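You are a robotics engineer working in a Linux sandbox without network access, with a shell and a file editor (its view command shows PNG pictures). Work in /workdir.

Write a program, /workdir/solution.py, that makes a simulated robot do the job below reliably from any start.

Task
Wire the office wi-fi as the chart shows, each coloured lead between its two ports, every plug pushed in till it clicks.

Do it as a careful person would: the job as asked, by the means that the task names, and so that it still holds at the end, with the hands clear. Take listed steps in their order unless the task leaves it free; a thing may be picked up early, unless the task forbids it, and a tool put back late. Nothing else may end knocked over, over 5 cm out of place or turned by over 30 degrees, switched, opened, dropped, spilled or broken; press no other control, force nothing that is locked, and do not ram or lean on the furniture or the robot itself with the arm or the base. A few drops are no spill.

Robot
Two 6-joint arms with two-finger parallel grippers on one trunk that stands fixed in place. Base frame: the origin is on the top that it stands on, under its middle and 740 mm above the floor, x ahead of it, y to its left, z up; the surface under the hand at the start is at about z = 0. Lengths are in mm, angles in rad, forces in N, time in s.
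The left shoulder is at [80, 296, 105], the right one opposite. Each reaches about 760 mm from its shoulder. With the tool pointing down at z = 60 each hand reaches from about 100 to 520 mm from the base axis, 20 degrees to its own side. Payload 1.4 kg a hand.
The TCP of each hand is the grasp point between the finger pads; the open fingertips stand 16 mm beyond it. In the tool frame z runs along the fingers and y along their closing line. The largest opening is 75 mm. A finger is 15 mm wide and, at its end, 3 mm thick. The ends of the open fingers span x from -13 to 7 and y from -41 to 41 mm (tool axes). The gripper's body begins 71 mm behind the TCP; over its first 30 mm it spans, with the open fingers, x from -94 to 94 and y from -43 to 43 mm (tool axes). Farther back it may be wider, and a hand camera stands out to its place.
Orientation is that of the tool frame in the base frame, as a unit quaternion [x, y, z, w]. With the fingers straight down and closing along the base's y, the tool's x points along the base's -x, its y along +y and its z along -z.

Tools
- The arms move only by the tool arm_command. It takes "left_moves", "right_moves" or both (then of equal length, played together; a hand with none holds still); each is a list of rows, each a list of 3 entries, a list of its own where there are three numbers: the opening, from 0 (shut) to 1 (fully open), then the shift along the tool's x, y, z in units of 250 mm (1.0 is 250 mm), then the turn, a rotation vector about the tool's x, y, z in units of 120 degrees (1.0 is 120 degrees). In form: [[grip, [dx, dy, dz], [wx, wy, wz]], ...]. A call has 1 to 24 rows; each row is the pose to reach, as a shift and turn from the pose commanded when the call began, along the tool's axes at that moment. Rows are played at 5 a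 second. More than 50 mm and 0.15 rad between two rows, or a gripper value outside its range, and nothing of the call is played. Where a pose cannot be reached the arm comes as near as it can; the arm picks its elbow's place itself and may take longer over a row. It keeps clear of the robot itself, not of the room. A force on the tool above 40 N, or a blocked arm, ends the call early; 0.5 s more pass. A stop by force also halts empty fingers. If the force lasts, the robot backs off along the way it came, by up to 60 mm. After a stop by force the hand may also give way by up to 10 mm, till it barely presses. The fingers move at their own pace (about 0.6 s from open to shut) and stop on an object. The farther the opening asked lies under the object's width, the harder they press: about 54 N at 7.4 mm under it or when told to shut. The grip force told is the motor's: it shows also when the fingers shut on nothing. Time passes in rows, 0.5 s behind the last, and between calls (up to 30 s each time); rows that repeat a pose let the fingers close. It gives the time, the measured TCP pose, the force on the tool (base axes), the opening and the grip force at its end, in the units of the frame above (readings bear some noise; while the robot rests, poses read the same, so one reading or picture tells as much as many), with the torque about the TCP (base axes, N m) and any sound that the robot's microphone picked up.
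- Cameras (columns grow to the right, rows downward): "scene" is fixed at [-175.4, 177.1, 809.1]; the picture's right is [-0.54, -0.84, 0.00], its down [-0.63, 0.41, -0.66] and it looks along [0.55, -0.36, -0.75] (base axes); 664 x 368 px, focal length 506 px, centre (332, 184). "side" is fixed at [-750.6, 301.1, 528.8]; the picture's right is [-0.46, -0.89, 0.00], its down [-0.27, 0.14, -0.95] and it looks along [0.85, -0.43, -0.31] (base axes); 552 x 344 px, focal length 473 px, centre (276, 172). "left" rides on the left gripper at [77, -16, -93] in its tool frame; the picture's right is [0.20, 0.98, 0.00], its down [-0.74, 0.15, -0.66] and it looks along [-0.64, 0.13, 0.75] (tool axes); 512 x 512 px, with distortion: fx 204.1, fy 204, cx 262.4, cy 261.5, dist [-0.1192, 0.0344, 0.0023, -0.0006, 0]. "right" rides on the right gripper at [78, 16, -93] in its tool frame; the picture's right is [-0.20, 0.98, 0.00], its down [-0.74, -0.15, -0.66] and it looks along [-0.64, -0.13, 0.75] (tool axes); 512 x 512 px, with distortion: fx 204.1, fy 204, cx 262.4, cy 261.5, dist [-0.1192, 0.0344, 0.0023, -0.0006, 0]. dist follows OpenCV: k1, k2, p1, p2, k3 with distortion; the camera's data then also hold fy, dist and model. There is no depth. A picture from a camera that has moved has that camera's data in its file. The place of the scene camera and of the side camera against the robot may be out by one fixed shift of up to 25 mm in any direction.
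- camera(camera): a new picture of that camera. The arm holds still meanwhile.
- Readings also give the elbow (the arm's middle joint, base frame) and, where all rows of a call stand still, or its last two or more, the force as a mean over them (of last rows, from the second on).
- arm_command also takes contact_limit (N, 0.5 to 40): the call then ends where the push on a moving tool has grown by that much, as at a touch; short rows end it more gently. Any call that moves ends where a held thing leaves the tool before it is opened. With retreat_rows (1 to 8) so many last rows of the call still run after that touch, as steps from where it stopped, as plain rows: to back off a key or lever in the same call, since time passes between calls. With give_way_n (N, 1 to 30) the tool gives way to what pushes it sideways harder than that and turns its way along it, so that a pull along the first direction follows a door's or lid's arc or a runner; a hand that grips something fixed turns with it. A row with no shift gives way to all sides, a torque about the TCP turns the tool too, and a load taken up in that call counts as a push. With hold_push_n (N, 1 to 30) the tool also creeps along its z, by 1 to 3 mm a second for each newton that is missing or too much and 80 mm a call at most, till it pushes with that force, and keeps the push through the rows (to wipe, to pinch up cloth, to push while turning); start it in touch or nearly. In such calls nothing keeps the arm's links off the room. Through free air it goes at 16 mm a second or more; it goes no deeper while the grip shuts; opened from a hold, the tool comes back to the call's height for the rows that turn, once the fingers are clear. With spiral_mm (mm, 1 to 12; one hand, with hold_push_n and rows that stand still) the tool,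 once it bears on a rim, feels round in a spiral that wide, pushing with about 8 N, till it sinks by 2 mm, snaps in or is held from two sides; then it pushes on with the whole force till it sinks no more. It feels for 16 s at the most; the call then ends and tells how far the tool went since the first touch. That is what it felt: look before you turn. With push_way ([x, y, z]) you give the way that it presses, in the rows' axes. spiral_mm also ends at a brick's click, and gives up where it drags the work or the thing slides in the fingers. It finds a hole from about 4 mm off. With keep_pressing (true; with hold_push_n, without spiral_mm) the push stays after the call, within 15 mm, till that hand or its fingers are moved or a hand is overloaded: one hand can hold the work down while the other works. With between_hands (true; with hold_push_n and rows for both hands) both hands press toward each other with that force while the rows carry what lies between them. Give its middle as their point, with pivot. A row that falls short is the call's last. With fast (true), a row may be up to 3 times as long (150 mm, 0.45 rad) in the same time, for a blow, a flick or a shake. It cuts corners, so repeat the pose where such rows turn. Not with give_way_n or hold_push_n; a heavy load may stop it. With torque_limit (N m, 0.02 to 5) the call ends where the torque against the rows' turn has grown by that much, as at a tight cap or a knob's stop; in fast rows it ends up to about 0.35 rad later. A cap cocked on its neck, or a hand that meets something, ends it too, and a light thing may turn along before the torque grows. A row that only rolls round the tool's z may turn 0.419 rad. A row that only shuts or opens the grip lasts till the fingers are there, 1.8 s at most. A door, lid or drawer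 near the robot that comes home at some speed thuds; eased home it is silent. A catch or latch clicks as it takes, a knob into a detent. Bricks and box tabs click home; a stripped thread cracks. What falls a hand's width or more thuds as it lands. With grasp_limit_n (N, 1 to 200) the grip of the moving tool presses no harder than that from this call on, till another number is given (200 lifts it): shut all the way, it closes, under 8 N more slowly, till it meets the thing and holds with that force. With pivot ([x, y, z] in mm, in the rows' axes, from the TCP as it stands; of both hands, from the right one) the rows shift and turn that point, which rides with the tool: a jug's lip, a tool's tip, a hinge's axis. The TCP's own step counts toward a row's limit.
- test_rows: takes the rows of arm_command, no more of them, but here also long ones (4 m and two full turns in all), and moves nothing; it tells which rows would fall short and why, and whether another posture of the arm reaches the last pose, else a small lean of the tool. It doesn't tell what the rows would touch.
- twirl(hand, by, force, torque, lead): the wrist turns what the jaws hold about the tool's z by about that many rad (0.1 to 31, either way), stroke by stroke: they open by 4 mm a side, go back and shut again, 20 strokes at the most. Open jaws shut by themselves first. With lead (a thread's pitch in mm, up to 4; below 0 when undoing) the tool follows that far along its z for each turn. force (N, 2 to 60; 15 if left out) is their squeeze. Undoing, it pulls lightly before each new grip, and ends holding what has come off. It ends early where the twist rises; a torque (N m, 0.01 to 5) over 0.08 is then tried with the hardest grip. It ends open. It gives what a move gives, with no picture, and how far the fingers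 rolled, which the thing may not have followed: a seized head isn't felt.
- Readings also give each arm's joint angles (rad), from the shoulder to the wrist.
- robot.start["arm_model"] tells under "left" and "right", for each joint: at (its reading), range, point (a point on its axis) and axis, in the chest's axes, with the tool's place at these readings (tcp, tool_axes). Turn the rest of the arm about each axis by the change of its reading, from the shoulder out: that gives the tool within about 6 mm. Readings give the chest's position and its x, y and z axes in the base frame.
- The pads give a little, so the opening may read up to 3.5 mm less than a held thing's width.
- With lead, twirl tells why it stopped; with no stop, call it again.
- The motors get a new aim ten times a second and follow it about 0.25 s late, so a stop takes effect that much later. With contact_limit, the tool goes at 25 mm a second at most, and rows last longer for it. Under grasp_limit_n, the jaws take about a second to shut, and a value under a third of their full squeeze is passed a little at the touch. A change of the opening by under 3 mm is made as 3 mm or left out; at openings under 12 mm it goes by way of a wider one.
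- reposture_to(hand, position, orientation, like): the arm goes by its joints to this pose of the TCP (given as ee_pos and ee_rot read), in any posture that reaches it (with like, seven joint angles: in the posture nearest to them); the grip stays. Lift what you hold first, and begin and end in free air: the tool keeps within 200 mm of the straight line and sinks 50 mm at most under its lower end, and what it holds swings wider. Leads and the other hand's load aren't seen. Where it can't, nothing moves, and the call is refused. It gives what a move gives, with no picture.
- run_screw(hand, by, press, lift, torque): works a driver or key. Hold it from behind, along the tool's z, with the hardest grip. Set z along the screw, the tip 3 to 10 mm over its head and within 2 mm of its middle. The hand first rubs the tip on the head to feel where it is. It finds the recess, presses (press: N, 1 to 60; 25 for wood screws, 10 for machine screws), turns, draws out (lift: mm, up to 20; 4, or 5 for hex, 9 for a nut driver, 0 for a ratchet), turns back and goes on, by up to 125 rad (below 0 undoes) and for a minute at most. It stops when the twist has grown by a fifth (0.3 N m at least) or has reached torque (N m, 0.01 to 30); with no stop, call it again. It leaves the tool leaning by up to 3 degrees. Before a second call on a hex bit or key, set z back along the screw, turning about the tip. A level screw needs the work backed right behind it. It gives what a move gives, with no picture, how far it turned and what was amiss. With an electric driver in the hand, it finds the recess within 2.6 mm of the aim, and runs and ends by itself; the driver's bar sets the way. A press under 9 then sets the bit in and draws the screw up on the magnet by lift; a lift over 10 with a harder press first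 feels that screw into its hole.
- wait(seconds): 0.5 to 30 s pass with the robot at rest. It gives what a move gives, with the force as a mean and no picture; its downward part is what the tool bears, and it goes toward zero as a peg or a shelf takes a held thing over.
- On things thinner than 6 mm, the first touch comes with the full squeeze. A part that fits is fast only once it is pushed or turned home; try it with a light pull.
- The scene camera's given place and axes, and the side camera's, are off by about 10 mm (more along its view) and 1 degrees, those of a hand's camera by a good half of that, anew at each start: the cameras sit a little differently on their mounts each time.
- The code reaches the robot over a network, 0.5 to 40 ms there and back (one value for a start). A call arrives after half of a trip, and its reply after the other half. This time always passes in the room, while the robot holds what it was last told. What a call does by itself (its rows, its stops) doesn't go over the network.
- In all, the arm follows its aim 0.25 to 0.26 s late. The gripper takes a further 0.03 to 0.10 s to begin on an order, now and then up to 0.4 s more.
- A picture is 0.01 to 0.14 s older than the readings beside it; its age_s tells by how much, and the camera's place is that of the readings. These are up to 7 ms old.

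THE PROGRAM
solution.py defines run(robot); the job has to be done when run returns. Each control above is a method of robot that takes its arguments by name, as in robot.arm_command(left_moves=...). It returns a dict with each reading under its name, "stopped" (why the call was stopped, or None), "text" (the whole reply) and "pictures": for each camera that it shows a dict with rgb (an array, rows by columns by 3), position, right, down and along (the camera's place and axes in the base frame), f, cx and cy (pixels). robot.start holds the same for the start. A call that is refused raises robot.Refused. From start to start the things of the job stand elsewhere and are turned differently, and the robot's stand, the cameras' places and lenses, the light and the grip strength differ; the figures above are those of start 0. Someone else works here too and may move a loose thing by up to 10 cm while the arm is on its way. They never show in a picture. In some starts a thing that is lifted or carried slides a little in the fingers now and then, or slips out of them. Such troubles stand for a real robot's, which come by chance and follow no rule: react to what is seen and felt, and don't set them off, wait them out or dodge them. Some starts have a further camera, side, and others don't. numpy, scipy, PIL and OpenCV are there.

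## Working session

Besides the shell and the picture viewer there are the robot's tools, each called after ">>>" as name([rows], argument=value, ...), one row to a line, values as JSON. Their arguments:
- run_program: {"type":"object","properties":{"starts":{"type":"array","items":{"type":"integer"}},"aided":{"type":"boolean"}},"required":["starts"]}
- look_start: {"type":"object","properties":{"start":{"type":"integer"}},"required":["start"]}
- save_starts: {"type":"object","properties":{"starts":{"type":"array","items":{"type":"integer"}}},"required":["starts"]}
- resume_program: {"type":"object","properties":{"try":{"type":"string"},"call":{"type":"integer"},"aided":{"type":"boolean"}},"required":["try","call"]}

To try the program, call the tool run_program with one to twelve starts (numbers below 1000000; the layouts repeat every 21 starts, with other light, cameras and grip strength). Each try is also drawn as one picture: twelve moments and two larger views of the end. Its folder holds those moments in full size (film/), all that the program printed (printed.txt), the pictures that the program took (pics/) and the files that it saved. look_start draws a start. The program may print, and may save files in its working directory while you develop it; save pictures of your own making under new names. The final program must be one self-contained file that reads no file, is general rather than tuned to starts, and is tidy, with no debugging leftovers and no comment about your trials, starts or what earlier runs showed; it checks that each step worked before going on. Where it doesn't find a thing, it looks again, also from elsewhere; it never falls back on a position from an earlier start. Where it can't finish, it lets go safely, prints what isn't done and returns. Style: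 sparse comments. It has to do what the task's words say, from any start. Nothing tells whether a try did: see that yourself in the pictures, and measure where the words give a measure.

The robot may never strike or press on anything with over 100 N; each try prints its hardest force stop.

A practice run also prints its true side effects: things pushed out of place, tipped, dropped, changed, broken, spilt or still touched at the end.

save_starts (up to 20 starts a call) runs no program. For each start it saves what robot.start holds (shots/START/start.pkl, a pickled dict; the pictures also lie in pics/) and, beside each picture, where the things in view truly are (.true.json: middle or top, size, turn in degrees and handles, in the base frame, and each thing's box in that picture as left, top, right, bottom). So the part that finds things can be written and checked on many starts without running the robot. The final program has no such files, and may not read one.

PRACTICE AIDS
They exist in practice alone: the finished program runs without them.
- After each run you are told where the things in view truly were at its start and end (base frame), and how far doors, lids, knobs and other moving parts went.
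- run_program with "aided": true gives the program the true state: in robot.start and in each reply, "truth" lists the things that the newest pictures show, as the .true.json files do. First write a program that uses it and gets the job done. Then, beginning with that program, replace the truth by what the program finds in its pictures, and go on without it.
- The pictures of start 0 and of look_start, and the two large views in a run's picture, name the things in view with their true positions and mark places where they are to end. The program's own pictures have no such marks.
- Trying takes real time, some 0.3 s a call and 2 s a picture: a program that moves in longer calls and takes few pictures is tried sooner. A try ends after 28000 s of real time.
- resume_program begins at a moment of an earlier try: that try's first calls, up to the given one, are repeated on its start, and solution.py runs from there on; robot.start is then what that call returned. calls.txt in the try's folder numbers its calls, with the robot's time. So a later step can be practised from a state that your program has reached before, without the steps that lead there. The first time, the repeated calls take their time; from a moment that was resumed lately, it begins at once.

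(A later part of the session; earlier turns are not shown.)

```bash
cd /workdir; cat src/a_geom.py src/b_cam.py src/e_plug.py
```

```text
"""Wires the office wi-fi with the right arm and its hand camera.

Lengths are in mm. The desk frame has its origin under the middle of the router's front:
x runs along the row of boxes, y into their fronts, z up.
"""
from itertools import islice, product
from operator import itemgetter

import cv2
import numpy as np
from scipy.ndimage import map_coordinates
from scipy.spatial.transform import Rotation

inv = np.linalg.inv
norm = np.linalg.norm
first = itemgetter(0)


# ---------------------------------------------------------------- geometry

def rotm(v):
    return cv2.Rodrigues(np.asarray(v, float))[0]


def rotv(R):
    return Rotation.from_matrix(R).as_rotvec()


def frame(R=None, p=(0, 0, 0)):
    T = np.eye(4)
    if R is not None:
        T[:3, :3] = R
    T[:3, 3] = p
    return T


def shift(*p):
    return frame(None, p)


def se3(v):
    return frame(rotm(v[3:6]), v[:3])


def log6(T):
    return np.r_[T[:3, 3], rotv(T[:3, :3])]


def apply(T, P):
    return np.asarray(P, float) @ T[:3, :3].T + T[:3, 3]


def heading(p, yaw, pitch=0.0, roll=0.0):
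    """A frame at p whose x points along yaw and pitch degrees below the level."""
    return frame(Rotation.from_euler('ZYX', [yaw, pitch, roll], degrees=True).as_matrix(), p)


def tool_pose(p, yaw, lean):
    """Fingers down, leaning by so many degrees so that they point toward yaw."""
    return heading(p, yaw, 180.0 - lean)


def yaw_of(T):
    return np.degrees(np.arctan2(T[1, 0], T[0, 0]))


def wrap(a):
    return (a + 180.0) % 360.0 - 180.0


def cuboid(x0, x1, half_y, half_z):
    return np.array([[x, y, z] for x in (x0, x1) for y in (-half_y, half_y) for z in (-half_z, half_z)], float)


# Folded further, the arm meets its own base.
TIGHTEST_ELBOW = 2.6


class Chain:
    """The arm's nominal kinematics in the base frame."""

    def __init__(self, start):
        model = start['arm_model']['right']
        chest = frame(np.array(start['chest axes']).T, start['chest position'])
        self.used = [i for i, a in enumerate(model['axis']) if norm(a) > 0.5]
        self.zero = np.array(model['at'])[self.used]
        self.range = np.array(model['range'])[self.used]
        self.range[2, 1] = min(self.range[2, 1], TIGHTEST_ELBOW)
        self.points = apply(chest, np.array(model['point'])[self.used])
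        axes = np.array(model['axis'])[self.used] @ chest[:3, :3].T
        self.axes = axes / norm(axes, axis=1)[:, None]
        self.tool = chest @ frame(Rotation.from_matrix(np.array(model['tool_axes']).T).as_matrix(), model['tcp'])

    def links(self, q):
        A, points, axes = np.eye(4), np.empty((6, 3)), np.empty((6, 3))
        for i in range(6):
            points[i], axes[i] = A[:3, :3] @ self.points[i] + A[:3, 3], A[:3, :3] @ self.axes[i]
            R = rotm(self.axes[i] * (q[i] - self.zero[i]))
            A = A @ frame(R, self.points[i] - R @ self.points[i])
        return A @ self.tool, points, axes

    def fk(self, q):
        return self.links(q)[0]

    def ik(self, T, q):
        q = np.array(q, float)
        for _ in range(40):
            M, points, axes = self.links(q)
            e = np.r_[T[:3, 3] - M[:3, 3], 200 * rotv(T[:3, :3] @ M[:3, :3].T)]
            if norm(e) < 0.05:
                return q
            J = np.vstack([np.cross(axes, M[:3, 3] - points).T, 200 * axes.T])
            step = np.linalg.solve(J.T @ J + 25 * np.eye(6), J.T @ e)
            q += step * min(1.0, 0.5 / np.abs(step).max())
        return None

    def seed(self, T):
        """Joint angles near those of the elbow-up posture that reaches T."""
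        def azimuth(p):
            return np.arctan2(*(p - self.points[0])[1::-1])

        q = self.zero.copy()
        q[0] += (azimuth(T[:3, 3]) - azimuth(self.tool[:3, 3])) * self.axes[0, 2]
        turn = self.fk(q)[:3, :3].T @ T[:3, :3]
        spin = np.arctan2(turn[1, 0] - turn[0, 1], turn[0, 0] + turn[1, 1])
        q[5] += spin * np.sign(self.axes[5] @ self.tool[:3, 2])
        return q

    def margin(self, q):
        return np.minimum(q - self.range[:, 0], self.range[:, 1] - q).min()


# ---------------------------------------------------------------- camera and fingers

# Corners of a finger in the tool frame; y counts outward from its pad.
FINGER = np.array([[7.8, 24.6, -62.1], [6.0, 24.3, -51.0], [5.8, 7.5, -10.6], [5.6, 2.7, 16.5],
                   [5.5, 0, 16.5], [-6.9, 0, 16.7], [-37.4, 0, -23.3], [-80, 0, -62], [8, 0, -64]])
FINGER_EDGES = [(0, 1, 4), (1, 2, 14), (2, 3, 6), (3, 4, 1), (4, 5, 2), (5, 6, 16)]


def finger(side, width):
    return np.c_[FINGER[:, 0], side * (width / 2 + FINGER[:, 1]), FINGER[:, 2]]


class Lens:
    def __init__(self, picture):
        self.f = np.array([picture['f'], picture.get('fy', picture['f'])])
        self.c = np.array([picture['cx'], picture['cy']]) - 0.5
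        self.dist = np.array(picture.get('dist', [0] * 5), float)
        self.h, self.w = picture['rgb'].shape[:2]
        K = np.array([[self.f[0], 0, self.c[0]], [0, self.f[1], self.c[1]], [0, 0, 1]])
        grid = np.stack(np.meshgrid(np.arange(self.w), np.arange(self.h)), -1).astype(float)
        flat = cv2.undistortPointsIter(grid.reshape(-1, 1, 2), K, self.dist, None, None, (3, 30, 1e-6))
        self.rays = np.dstack([flat.reshape(self.h, self.w, 2), np.ones((self.h, self.w))])

    def project(self, P, C):
        c = (np.asarray(P, float) - C[:3, 3]) @ C[:3, :3]
        depth = np.maximum(c[..., 2], 0.2 * norm(c, axis=-1) + 1e-6)
        x, y = c[..., 0] / depth, c[..., 1] / depth
        k1, k2, p1, p2, k3 = self.dist
        r2 = x * x + y * y
        g = 1 + r2 * (k1 + r2 * (k2 + r2 * k3))
        return np.stack([x * g + 2 * p1 * x * y + p2 * (r2 + 2 * x * x),
                         y * g + p1 * (r2 + 2 * y * y) + 2 * p2 * x * y], -1) * self.f + self.c

    def inside(self, uv, border=0):
        return ((uv >= border) & (uv <= np.array([self.w, self.h]) - 1 - border)).all(-1)

    def outline(self, P, C):
        """The picture of a convex body, as a polygon."""
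        c = (P - C[:3, 3]) @ C[:3, :3]
        order = cv2.convexHull((c[:, :2] / np.maximum(c[:, 2:], 1)).astype(np.float32), returnPoints=False)[:, 0]
        A, B = P[order], P[np.roll(order, -1)]
        u = np.linspace(0, 1, 5, endpoint=False)[None, :, None]
        return self.project((A[:, None] * (1 - u) + B[:, None] * u).reshape(-1, 3), C)

    def fill(self, bodies, C):
        mask = np.zeros((self.h, self.w), np.uint8)
        for P in bodies:
            cv2.fillPoly(mask, [np.round(np.clip(self.outline(P, C), -2000, 2000) * 16).astype(np.int32)], 1, shift=4)
        return mask


def sample(image, uv):
    uv = uv.astype(np.float32)
    if not uv.size:
        return np.zeros(uv.shape[:-1])
    if uv.ndim == 2:
        return cv2.remap(image, uv[None, :, 0], uv[None, :, 1], cv2.INTER_LINEAR)[0]
    return cv2.remap(image, uv[..., 0], uv[..., 1], cv2.INTER_LINEAR)


def grow(mask, r):
    return cv2.dilate(mask.astype(np.uint8), cv2.getStructuringElement(cv2.MORPH_ELLIPSE, (2 * r + 1,) * 2))


def hand_mask(lens, mount, width):
    bodies = [finger(-1, width), finger(1, width), cuboid(-90, 10, 50 + width / 6, 12) - [0, 0, 75],
              cuboid(-80, -5, 36, 45) - [0, 0, 125]]
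    return lens.fill(bodies, mount)


def find_edges(image, at, normals, reach):
    """Offsets along the normals of the steepest rise of the image, and the size of that rise."""
    steps = np.arange(-reach - 1, reach + 1.01, 0.25)
    X = at[:, None] + steps[None, :, None] * normals[:, None]
    profile = map_coordinates(image, [X[..., 1], X[..., 0]], order=1, mode='nearest')
    rise = profile[:, 8:] - profile[:, :-8]
    k, i = np.clip(rise.argmax(1), 1, rise.shape[1] - 2), np.arange(len(at))
    a, b, c = rise[i, k - 1], rise[i, k], rise[i, k + 1]
    return steps[k + 4] + 0.25 * np.clip((a - c) / (2 * (a - 2 * b + c) - 1e-9), -1, 1), b


def jacobian(f, n, steps=(0.01, 0.01, 0.01, 1e-4, 1e-4, 1e-4)):
    f0 = f(np.zeros(n))
    return f0, np.stack([(f(np.eye(n)[i] * steps[i]) - f0) / steps[i] for i in range(n)], -1)


MOUNT_SPREAD = np.array([4.0, 4.0, 7.0, 0.008, 0.008, 0.008])


def fit_mount(lens, nominal, greys, width):
    """The camera's true place in the tool frame, from the fingers' outline; also its information matrix."""
    image = cv2.GaussianBlur(np.percentile(greys, 75, axis=0), (0, 0), 0.7)
    points, along = [], []
    for side in (-1, 1):
        Q = finger(side, width)
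        for a, b, n in FINGER_EDGES[side < 0:]:
            points += [Q[a] + (Q[b] - Q[a]) * (k + 1) / (n + 1) for k in range(n)]
            along += [(Q[b] - Q[a]) * -side * 0.01] * n
    points, along = np.array(points), np.array(along)

    def outline(v):
        at = lens.project(points, nominal @ se3(v))
        d = lens.project(points + along, nominal @ se3(v)) - at
        return at, np.c_[d[:, 1], -d[:, 0]] / norm(d, axis=1)[:, None]

    def contrast(v):
        at, normals = outline(v)
        return np.minimum(sample(soft, at + 2 * normals) - sample(soft, at - 2 * normals), 0.4).sum()

    soft = cv2.GaussianBlur(np.log(image + 15).astype(np.float32), (0, 0), 1.5)
    v = max((np.array([x, y, z, 0, 0, 0.0]) for x in range(-12, 13, 2) for y in range(-12, 13, 2)
             for z in range(-18, 19, 6)), key=contrast)
    for reach in (6, 4, 3, 2, 2, 2):
        at, normals = outline(v)
        offset, rise = find_edges(image, at, normals, reach)
        target = at + offset[:, None] * normals
        for _ in range(3):
            r, J = jacobian(lambda d: ((outline(v + d)[0] - target) * normals).sum(1), 6)
            w = (rise > 8) / ((0.15 * reach) ** 2 + r * r)
            H = J.T @ (J * w[:, None])
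            v -= np.linalg.solve(H + np.diag(MOUNT_SPREAD ** -2), J.T @ (w * r) + v / MOUNT_SPREAD ** 2)
    return v, H / 2 + np.diag(MOUNT_SPREAD ** -2)


# ---------------------------------------------------------------- plugs

HALF_BODY = 13.0
BOOT_END = -25.0


def ring(x, r):
    a = np.arange(12) * np.pi / 6
    return np.c_[np.full(12, x), r * np.cos(a), r * np.sin(a)]


class Shape:
    """A plug in its own frame: the origin is the body's middle, x points to the tip, z is up when it is plugged in."""

    def __init__(self, barrel):
        self.barrel = barrel
        self.half_width, self.tip, bevel = (6.0, 23.0, 1.3) if barrel else (7.0, 26.0, 0.8)
        half = np.array([HALF_BODY, self.half_width, 6.0])
        self.body = np.vstack([cuboid(-1, 1, 1, 1) * (half - bevel * (1 - axis)) for axis in np.eye(3)])
        self.boot = np.vstack([ring(-HALF_BODY, 4.6), ring(BOOT_END, 2.7 if barrel else 3.0)])
        self.cord = np.vstack([ring(BOOT_END, 3.6), ring(BOOT_END - 14, 8.0)])
        self.nose = np.vstack([ring(HALF_BODY, 2.75), ring(self.tip, 2.75)]) if barrel else cuboid(HALF_BODY, self.tip, 5.85, 4)


SHAPES = {colour: Shape(colour == 'red') for colour in CHART}
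TINT_RANGE = {'red': (0.0, 0.29), 'yellow': (0.08, 0.24), 'green': (-0.03, 0.14), 'blue': (-0.03, 0.2)}


def excess(rgb, colour):
    r, g, b = np.moveaxis(rgb, -1, 0)
    if colour == 'red':
        return r - g - np.abs(g - b)
    if colour == 'yellow':
        return np.minimum(r, g) - b
    return g - np.maximum(r, b) if colour == 'green' else b - np.maximum(r, g)


def tint(view, colour):
    """How much of each pixel has a lead's colour, from 0 to 1."""
    if colour not in view.maps:
        rgb = cv2.GaussianBlur(view.rgb, (0, 0), 0.6)
        none, full = TINT_RANGE[colour]
        view.maps[colour] = np.clip((excess(rgb, colour) / (rgb.sum(2) + 20) - none) / (full - none), 0, 1)
    return view.maps[colour]


def foreign(view):
    """How unlike the desk's top each pixel is in hue, from 0 to 1."""
    if 'foreign' not in view.maps:
        rgb = cv2.GaussianBlur(view.rgb, (0, 0), 0.8)
        x, y = np.meshgrid(np.arange(-300, 380, 6), np.arange(-280, -10, 6))
        seen = np.stack([view.values(rgb[..., k], np.dstack([x, y, 0 * x])).ravel() for k in range(3)], 1)
        seen = seen[np.isfinite(seen[:, 0])]
        top = np.median(seen, axis=0) + 1e-3 if len(seen) else np.ones(3)
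        total = rgb.sum(2, keepdims=True)
        distance = norm(rgb - total * top / top.sum(), axis=2) / (total[..., 0] + 30)
        view.maps['foreign'] = np.clip((distance - 0.035) / 0.035, 0, 1).astype(np.float32)
    return view.maps['foreign']


def outline_bodies(colour, P):
    shape = SHAPES[colour]
    return [apply(P, part) for part in (shape.body, shape.boot, shape.nose)]


class Surround:
    """How surely something other than a plug itself lies on, or hangs over, each place of the desk round it."""
    RES, HALF, LEVEL = 1.25, 220, 3.0

    def __init__(self, views, colour, P):
        self.corner = P[:2, 3] - self.HALF
        self.x, self.y = np.meshgrid(*(self.corner[:, None] + np.arange(0, 2 * self.HALF, self.RES)))
        points = np.dstack([self.x, self.y, self.LEVEL + 0 * self.x])
        own = outline_bodies(colour, P) + [apply(P, np.vstack([ring(BOOT_END, 2), ring(BOOT_END - 8, 2)]))]
        masks = [grow(view.lens.fill(own, view.C), 3) for view in views]
        self.map = np.fmin.reduce([view.values(foreign(view), points, mask) for view, mask in zip(views, masks)]).astype(np.float32)
        if len(views) > 1:
            leads = [np.nan_to_num(view.values(np.max([tint(view, c) for c in CHART], 0), points, mask)) for view, mask in zip(views, masks)]
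            lies = cv2.dilate(np.min(leads, 0), np.ones((3, 3)))
            for z in range(9, 40, 6):
                layer = np.min([self.raised(np.maximum(lead - lies, 0), view.C[:3, 3], z) for view, lead in zip(views, leads)], 0)
                self.map = np.where(layer > 0.3, np.fmax(self.map, layer * (1 - z / 80)), self.map).astype(np.float32)
        self.soft = cv2.GaussianBlur(np.nan_to_num(self.map), (0, 0), 1.0 / self.RES)

    def raised(self, image, eye, z):
        """A map of the desk's level, redrawn as if what it shows were z high."""
        k = (eye[2] - self.LEVEL) / (eye[2] - z)
        warp = np.c_[k * np.eye(2), (1 - k) * (eye[:2] - self.corner) / self.RES]
        return cv2.warpAffine(image, warp, image.shape[::-1], flags=cv2.INTER_LINEAR | cv2.WARP_INVERSE_MAP)

    def at(self, image, points):
        return sample(image, (points[..., :2] - self.corner) / self.RES)

    def crowding(self, points):
        values = self.at(self.soft, points)
        return 1.3 * max(values.max() - 0.15, 0) + 2 * values.mean()


def follow_cord(views, colour, P):
    """Places to pinch the cord behind a lying plug, in its frame and by their station, as far as it shows on the desk."""
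    at, places, gaps, turns = lying(P) @ shift(BOOT_END, 0, 3 - LYING_Z), {}, 0, np.arange(-30, 31, 3)
    for k, station in enumerate(np.arange(BOOT_END - 8, -150, -8)):
        points = np.array([apply(at @ heading((0, 0, 0), turn), [(-d, 0, 0) for d in (4, 7, 10, 13, 16)]) for turn in turns])
        seen = np.fmin.reduce([view.values(tint(view, colour), points) for view in views])
        scores = cv2.GaussianBlur(np.nan_to_num(seen, nan=0.3).mean(1, keepdims=True), (1, 5), 0)[:, 0] - np.abs(turns) / 200
        gaps = 0 if scores.max() > 0.35 else gaps + 1
        if gaps > 2:
            break
        at = at @ heading((0, 0, 0), 0 if gaps else turns[scores.argmax()]) @ shift(-8, 0, 0)
        if not gaps and k % 2:
            places[station] = inv(lying(P)) @ at
    return places


class Patch:
    """The part of a picture round a plug, to be compared with drawings of that plug."""

    def __init__(self, view, colour, pose, border=10):
        self.view, self.colour, self.shape = view, colour, SHAPES[colour]
        lens = view.lens
        uv = lens.project(apply(pose, np.vstack([self.shape.body, self.shape.boot])), view.C)
        self.corner = np.maximum(uv.min(0).astype(int) - border, 0)
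        x1, y1 = np.minimum(uv.max(0).astype(int) + border + 2, [lens.w, lens.h])
        self.usable = lens.inside(uv).mean() > 0.7 and min(x1 - self.corner[0], y1 - self.corner[1]) > 6
        if not self.usable:
            return
        region = np.s_[self.corner[1]:y1, self.corner[0]:x1]
        self.seen, self.clear = tint(view, colour)[region], 1.0 - grow(view.hidden[region], 1)
        for other in CHART:
            if other != colour:
                self.clear = self.clear * np.where(grow(tint(view, other)[region] > 0.6, 1), 0.15, 1)
        drawn = self.draw(pose)
        self.usable = (drawn * self.clear).sum() > 0.3 * drawn.sum() > 6

    def paint(self, pose, parts):
        canvas = np.zeros(np.array(self.seen.shape) * 4, np.uint8)
        for points, value in parts:
            polygon = (self.view.lens.outline(apply(pose, points), self.view.C) - self.corner + 0.5) * 4 - 0.5
            cv2.fillPoly(canvas, [np.round(np.clip(polygon, -3000, 3000) * 16).astype(np.int32)], value, shift=4)
        return cv2.resize(canvas, self.seen.shape[::-1], interpolation=cv2.INTER_AREA).astype(np.float32) / 255

    def draw(self, pose, blur=1.0):
        parts = [(self.shape.body, 255), (self.shape.boot, 255)]
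        if (inv(pose) @ self.view.C)[0, 3] > HALF_BODY:
            parts.append((self.shape.nose, 0))
        return cv2.GaussianBlur(self.paint(pose, parts), (0, 0), blur)

    def weights(self, pose, drawn, band):
        return grow(drawn > 0.5, band) * self.clear * ((self.paint(pose, [(self.shape.cord, 255)]) < 0.5) | (drawn > 0.9))

    def mismatch(self, pose):
        """The share of the plug's area that is wrong, in it or close round it."""
        drawn = self.draw(pose)
        w = self.weights(pose, drawn, max(2, round(np.sqrt(drawn.sum()) / 8)))
        error = np.maximum(np.abs(self.seen - drawn) - 0.2, 0) / 0.8
        return (w * error * np.where(self.seen > drawn, 0.7, 1)).sum() / max((w * drawn).sum(), 1)

    def doubt(self, pose):
        """The mismatch, and more where no cord leaves the boot or no bare nose stands before the body."""
        view, own = self.view, tint(self.view, self.colour)
        body = view.lens.fill([apply(pose, self.shape.body)], view.C)
        back, across = np.meshgrid(np.arange(2, 18, 2.0), np.linspace(-1, 1, 11))
        tail = apply(pose, np.dstack([BOOT_END - back, across * (1.5 + 0.45 * back), -0.15 * back]))
        cord = np.minimum(1.5 * np.fmax.reduce(view.values(own, tail, body)), 1)
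        tip = apply(pose, [(self.shape.tip - x, y, 1.5) for x in (2, 4, 6) for y in (-1.5, 0, 1.5)])
        nose = view.values(foreign(view), tip, body) * (1 - view.values(own, tip, body))
        return self.mismatch(pose) + 0.1 * (1 - np.nan_to_num(cord, nan=0.5).mean()) + 0.06 * (1 - np.nan_to_num(nose, nan=0.5).mean())


def fit_plug(patches, pose, expected, spread, blurs=(2.5, 2.5, 1.6, 1.6, 1.0, 1.0, 1.0)):
    """Refines a plug's pose; `expected` gives the pose that is likely (within `spread`) for a pose."""
    steps = (0.4, 0.4, 0.4, 0.04, 0.03, 0.03)
    for blur in blurs:
        H = np.diag(spread ** -2.0)
        g = H @ log6(inv(expected(pose)) @ pose)
        for patch in patches:
            extra = np.sqrt(blur * blur - 0.99)
            seen = cv2.GaussianBlur(patch.seen * patch.clear, (0, 0), extra) / (cv2.GaussianBlur(patch.clear, (0, 0), extra) + 1e-3)
            drawn = patch.draw(pose, blur)
            J = np.stack([(patch.draw(pose @ se3(d), blur) - patch.draw(pose @ se3(-d), blur)).ravel() / (2 * d.sum())
                          for d in np.diag(steps)], -1)
            r = (drawn - seen).ravel()
            w = patch.weights(pose, drawn, round(2 * blur)).ravel() / (0.2 ** 2 + r * r)
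            H, g = H + J.T @ (J * w[:, None]) / 2, g + J.T @ (w * r) / 2
        step = -np.linalg.solve(H, g)
        pose = pose @ se3(step * min(1.3, 4 / max(norm(step[:3]), 15 * norm(step[3:]), 1e-6)))
    return pose


LYING_SPREAD = np.array([30, 30, 1.2, 0.03, 0.06, 1.0])
LYING_Z = 6.1


def lying(pose):
    """The nearest pose flat on the desk."""
    return heading((*pose[:2, 3], LYING_Z), yaw_of(pose))


def find_plugs(view, colour):
    """The loose plugs of a colour that a picture shows on the desk: (doubt, pose), best first."""
    reach = min(2.6 * view.C[2, 3] + 60, 330)
    x, y = np.meshgrid(view.C[0, 3] + np.arange(-reach, reach, 1.25), np.arange(min(view.C[1, 3] - reach, -50), 70, 1.25))
    flat = sample(np.clip(2 * tint(view, colour) - 0.5, 0, 1) * (1 - view.hidden), view.lens.project(np.dstack([x, y, 7 + 0 * x]), view.C))
    disc = cv2.getStructuringElement(cv2.MORPH_ELLIPSE, (11, 11)).astype(np.float32)
    solid = cv2.filter2D(flat, -1, disc / disc.sum())
    solid = (solid > 0.72) * (solid + 0.5 * cv2.GaussianBlur(flat, (0, 0), 7)) * (np.hypot(x - view.C[0, 3], y - view.C[1, 3]) < reach)
    found = []
    for _ in range(5):
        k = np.unravel_index(solid.argmax(), solid.shape)
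        if solid[k] <= 0:
            break
        solid[np.hypot(x - x[k], y - y[k]) < 9] = 0
        starts = [heading((x[k], y[k], LYING_Z), yaw) @ shift(along, 0, 0) for yaw in range(0, 360, 20) for along in (-4, 4)]
        wide = Patch(view, colour, starts[0], round(32 * view.lens.f[0] / norm(starts[0][:3, 3] - view.C[:3, 3])))
        if not wide.usable:
            continue
        starts.sort(key=wide.mismatch)
        fits = []
        for pose in (starts[0], next(s for s in starts if abs(wrap(yaw_of(s) - yaw_of(starts[0]))) > 130)):
            patch = Patch(view, colour, pose, 14)
            if patch.usable:
                pose = fit_plug([patch], pose, lying, LYING_SPREAD * [1, 1, 0.3, 0.3, 0.3, 1], (3.5, 2.5, 2.5, 1.6, 1.6))
                pose = fit_plug([patch], pose, lying, LYING_SPREAD, (1.0, 1.0, 1.0))
                fits.append((patch.doubt(pose), pose))
        doubt, pose = min(fits, key=first, default=(1, None))
        if doubt < 0.24 and all(norm(pose[:2, 3] - other[:2, 3]) > 10 for _, other in found):
            found.append((doubt, pose))
            local = apply(inv(pose), np.dstack([x, y, 6 + 0 * x]))
            solid[(np.abs(local[..., 0] + 4) < 24) & (np.abs(local[..., 1]) < 9)] = 0
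    return sorted(found, key=first)[:2]


def rim(points, eye, spacing=1.6):
    """Points along the outline of a convex body as seen from the eye, and the outline's direction there."""
    ahead = points.mean(0) - eye
    right = np.cross(ahead, np.eye(3)[np.abs(ahead).argmin()])
    c = (points - eye) @ np.array([right, np.cross(ahead, right), ahead]).T
    corners = points[cv2.convexHull((c[:, :2] / c[:, 2:]).astype(np.float32), returnPoints=False)[:, 0]]
    at, along = [np.zeros((0, 3))], [np.zeros((0, 3))]
    for a, b in zip(corners, np.roll(corners, -1, 0)):
        n = int(norm(b - a) / spacing)
        if n > 2:
            at.append(a + (b - a) * np.linspace(0, 1, n + 1)[1:-1, None])
            along.append(np.tile((b - a) / norm(b - a), (n - 1, 1)))
    return np.vstack(at), np.vstack(along)


def plug_edges(view, colour, pose, reach):
    """Points on a plug's outline, the pixels where its colour ends near them, the inward normals and weights."""
    lens, C, shape, eye = view.lens, view.C, SHAPES[colour], (inv(pose) @ view.C)[:3, 3]
    covered = grow(view.hidden | np.any([tint(view, other) > 0.6 for other in CHART if other != colour], 0), 1)
    parts = []
    for part, others in ((shape.body, [shape.boot, shape.cord] + [shape.nose] * int(eye[0] > HALF_BODY)), (shape.boot, [shape.body])):
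        points, along = rim(part, eye)
        at = lens.project(apply(pose, points), C)
        d = lens.project(apply(pose, points + 0.1 * along), C) - at
        normals = np.c_[-d[:, 1], d[:, 0]] / norm(d, axis=1)[:, None]
        normals *= np.sign(((lens.project(apply(pose, part.mean(0)), C) - at) * normals).sum(1))[:, None]
        blind = covered | lens.fill([apply(pose, p) for p in others], C)
        free = lens.inside(at, 6) & (sample(blind, at - 2 * normals) == 0) & (sample(blind, at) == 0)
        parts.append((points[free], at[free], normals[free]))
    points, at, normals = map(np.vstack, zip(*parts))
    image = cv2.GaussianBlur(excess(view.rgb, colour), (0, 0), 0.7)
    offset, rise = find_edges(image, at, normals, reach)
    at = at + offset[:, None] * normals
    alone = sample(image, at - 2.5 * normals) < 0.4 * sample(image, at + 2.5 * normals)
    return points, at, normals, np.clip(rise / 12, 0, 1) ** 2 * alone * (np.abs(offset) < reach - 0.3)


def trace_plug(views, colour, pose):
    """Fits a lying plug to its edges. Each picture may be shifted a little, and all edges blurred in or out."""
    n = 7 + 2 * len(views)
    prior, extra = np.r_[30, 30, 2.0, 0.04, 0.2, 1.0, 0.3, [0.7] * (n - 7)] ** -2.0, np.zeros(n - 6)
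    for reach in (3, 2, 2):
        edges = [plug_edges(view, colour, pose, reach) for view in views]
        for _ in range(3):
            H, g = np.diag(prior), prior * np.r_[log6(inv(lying(pose)) @ pose), extra]
            for k, (view, (points, at, normals, weight)) in enumerate(zip(views, edges)):
                J = np.zeros((len(points), n))
                r, J[:, :6] = jacobian(lambda v: ((view.lens.project(apply(pose @ se3(v), points), view.C) - at) * normals).sum(1), 6)
                J[:, 6], J[:, 7 + 2 * k:9 + 2 * k] = 1, normals
                r = r + J[:, 6:] @ extra
                w = weight / (0.35 ** 2 + r * r) / 2
                H, g = H + J.T @ (J * w[:, None]), g + J.T @ (w * r)
            step = -np.linalg.solve(H, g)
            pose, extra = pose @ se3(step[:6]), extra + step[6:]
    return pose


def refit(views, colour, pose):
    """A lying plug's pose from several pictures, and its doubt in each of them; nan where it can't be seen."""
    patches = [Patch(view, colour, pose, 12) for view in views]
    usable = [patch for patch in patches if patch.usable]
    if usable:
        pose = fit_plug(usable, pose, lying, LYING_SPREAD * [1, 1, len(usable), 1, len(usable), 1])
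    doubts = np.array([patch.doubt(pose) if patch.usable else np.nan for patch in patches])
    sharp = [view for view, doubt in zip(views, doubts) if doubt < 0.5]
    return trace_plug(sharp, colour, pose) if sharp else pose, doubts


def confirm_plugs(views, colour, sightings):
    """Those of the sighted plugs that the pictures agree on, best first."""
    tried, fits = [], []
    for P in sightings:
        if all(norm(P[:2, 3] - Q[:2, 3]) > 5 or abs(wrap(yaw_of(P) - yaw_of(Q))) > 25 for Q in tried):
            tried.append(P)
            pose, doubts = refit(views, colour, P)
            doubts = np.nan_to_num(doubts, nan=0.3)
            fits.append(((doubts.min() + doubts.mean()) / 2, pose))
    plugs = []
    for doubt, P in sorted(fits, key=first):
        note('  confirm', round(float(doubt), 2), P[:3, 3], Rotation.from_matrix(P[:3, :3]).as_euler('ZYX', degrees=True))  #D
        if doubt < 0.28 and all(norm(P[:2, 3] - Q[:2, 3]) > 10 for Q in plugs):
            plugs.append(P)
    return plugs[:2]


def held_slip(view, colour, P):
    """How a plug has slid and swung between the pads, from its front, heel and ridge; in its own frame."""
    rgb, half, (none, full) = cv2.GaussianBlur(view.rgb, (0, 0), 0.8), SHAPES[colour].half_width, TINT_RANGE[colour]
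    hue = np.maximum(excess(rgb, colour) / (rgb.sum(2) + 30) - 0.7 * max(none, 0), 0) / full
    light = np.log(rgb.max(2) + 10)
    rise, pitch = np.meshgrid(np.arange(-6, 6.1, 0.25), np.arange(-24, 24.1))
    cos, sin = np.cos(np.radians(pitch))[..., None], np.sin(np.radians(pitch))[..., None]

    def line(image, x, across, z):
        points = np.stack(np.broadcast_arrays(x * cos + z * sin, across, z * cos - x * sin + rise[..., None]), -1)
        uv = view.lens.project(apply(P, points), view.C)
        return sample(image, uv.reshape(len(rise), -1, 2)).reshape(uv.shape[:-1]).mean(-1)

    def border(x, across, z):
        inner = np.min([line(hue, x, across, z - np.sign(z) * d) for d in (0.9, 2.2, 3.5)], 0)
        return np.maximum(inner - line(hue, x, across, z + np.sign(z) * 0.9), 0) / (inner + 0.15)

    middle, end = np.linspace(-3, 3, 5), HALF_BODY - 0.4
    front = border(end, middle, 6)
    heel = np.maximum(*(border(-end, side * (half - np.array([1.2, 1.8, 2.4])), -6) for side in (-1, 1)))
    ridge = np.tanh(2.5 * np.maximum(line(light, 0.4 - end, middle, 5.4) - line(light, 0.4 - end, middle, 7.2), 0))
    edges = front + heel + 0.7 * ridge
    k = np.unravel_index((edges - (rise / 12) ** 2 - (pitch / 46) ** 2).argmax(), rise.shape)
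    size = (rise[k] + 0.3) ** 2 + (pitch[k] / 2.2) ** 2
    trust = (edges[k] > 1.0) * size / (size + 1)
    note('  slip', rise[k], pitch[k], 'edges', round(float(edges[k]), 2))  #D
    return heading((0, 0, trust * (rise[k] + 0.3)), 0, trust * pitch[k])


def standing_out(view, colour, S):
    """How far a plug stands out from its seat: inf if there is none in the port, None if the picture doesn't tell."""
    patch = Patch(view, colour, S @ shift(-5, 0, 0), 22)
    if not patch.usable:
        return None
    mismatch, out = min((patch.mismatch(S @ shift(-out, y, z)), out) for out in range(-1, 13) for y in (-1, 0, 1) for z in (-1.5, 0))
    note('  standing out', colour, out, round(float(mismatch), 2))  #D
    return out if mismatch < 0.4 else np.inf
```

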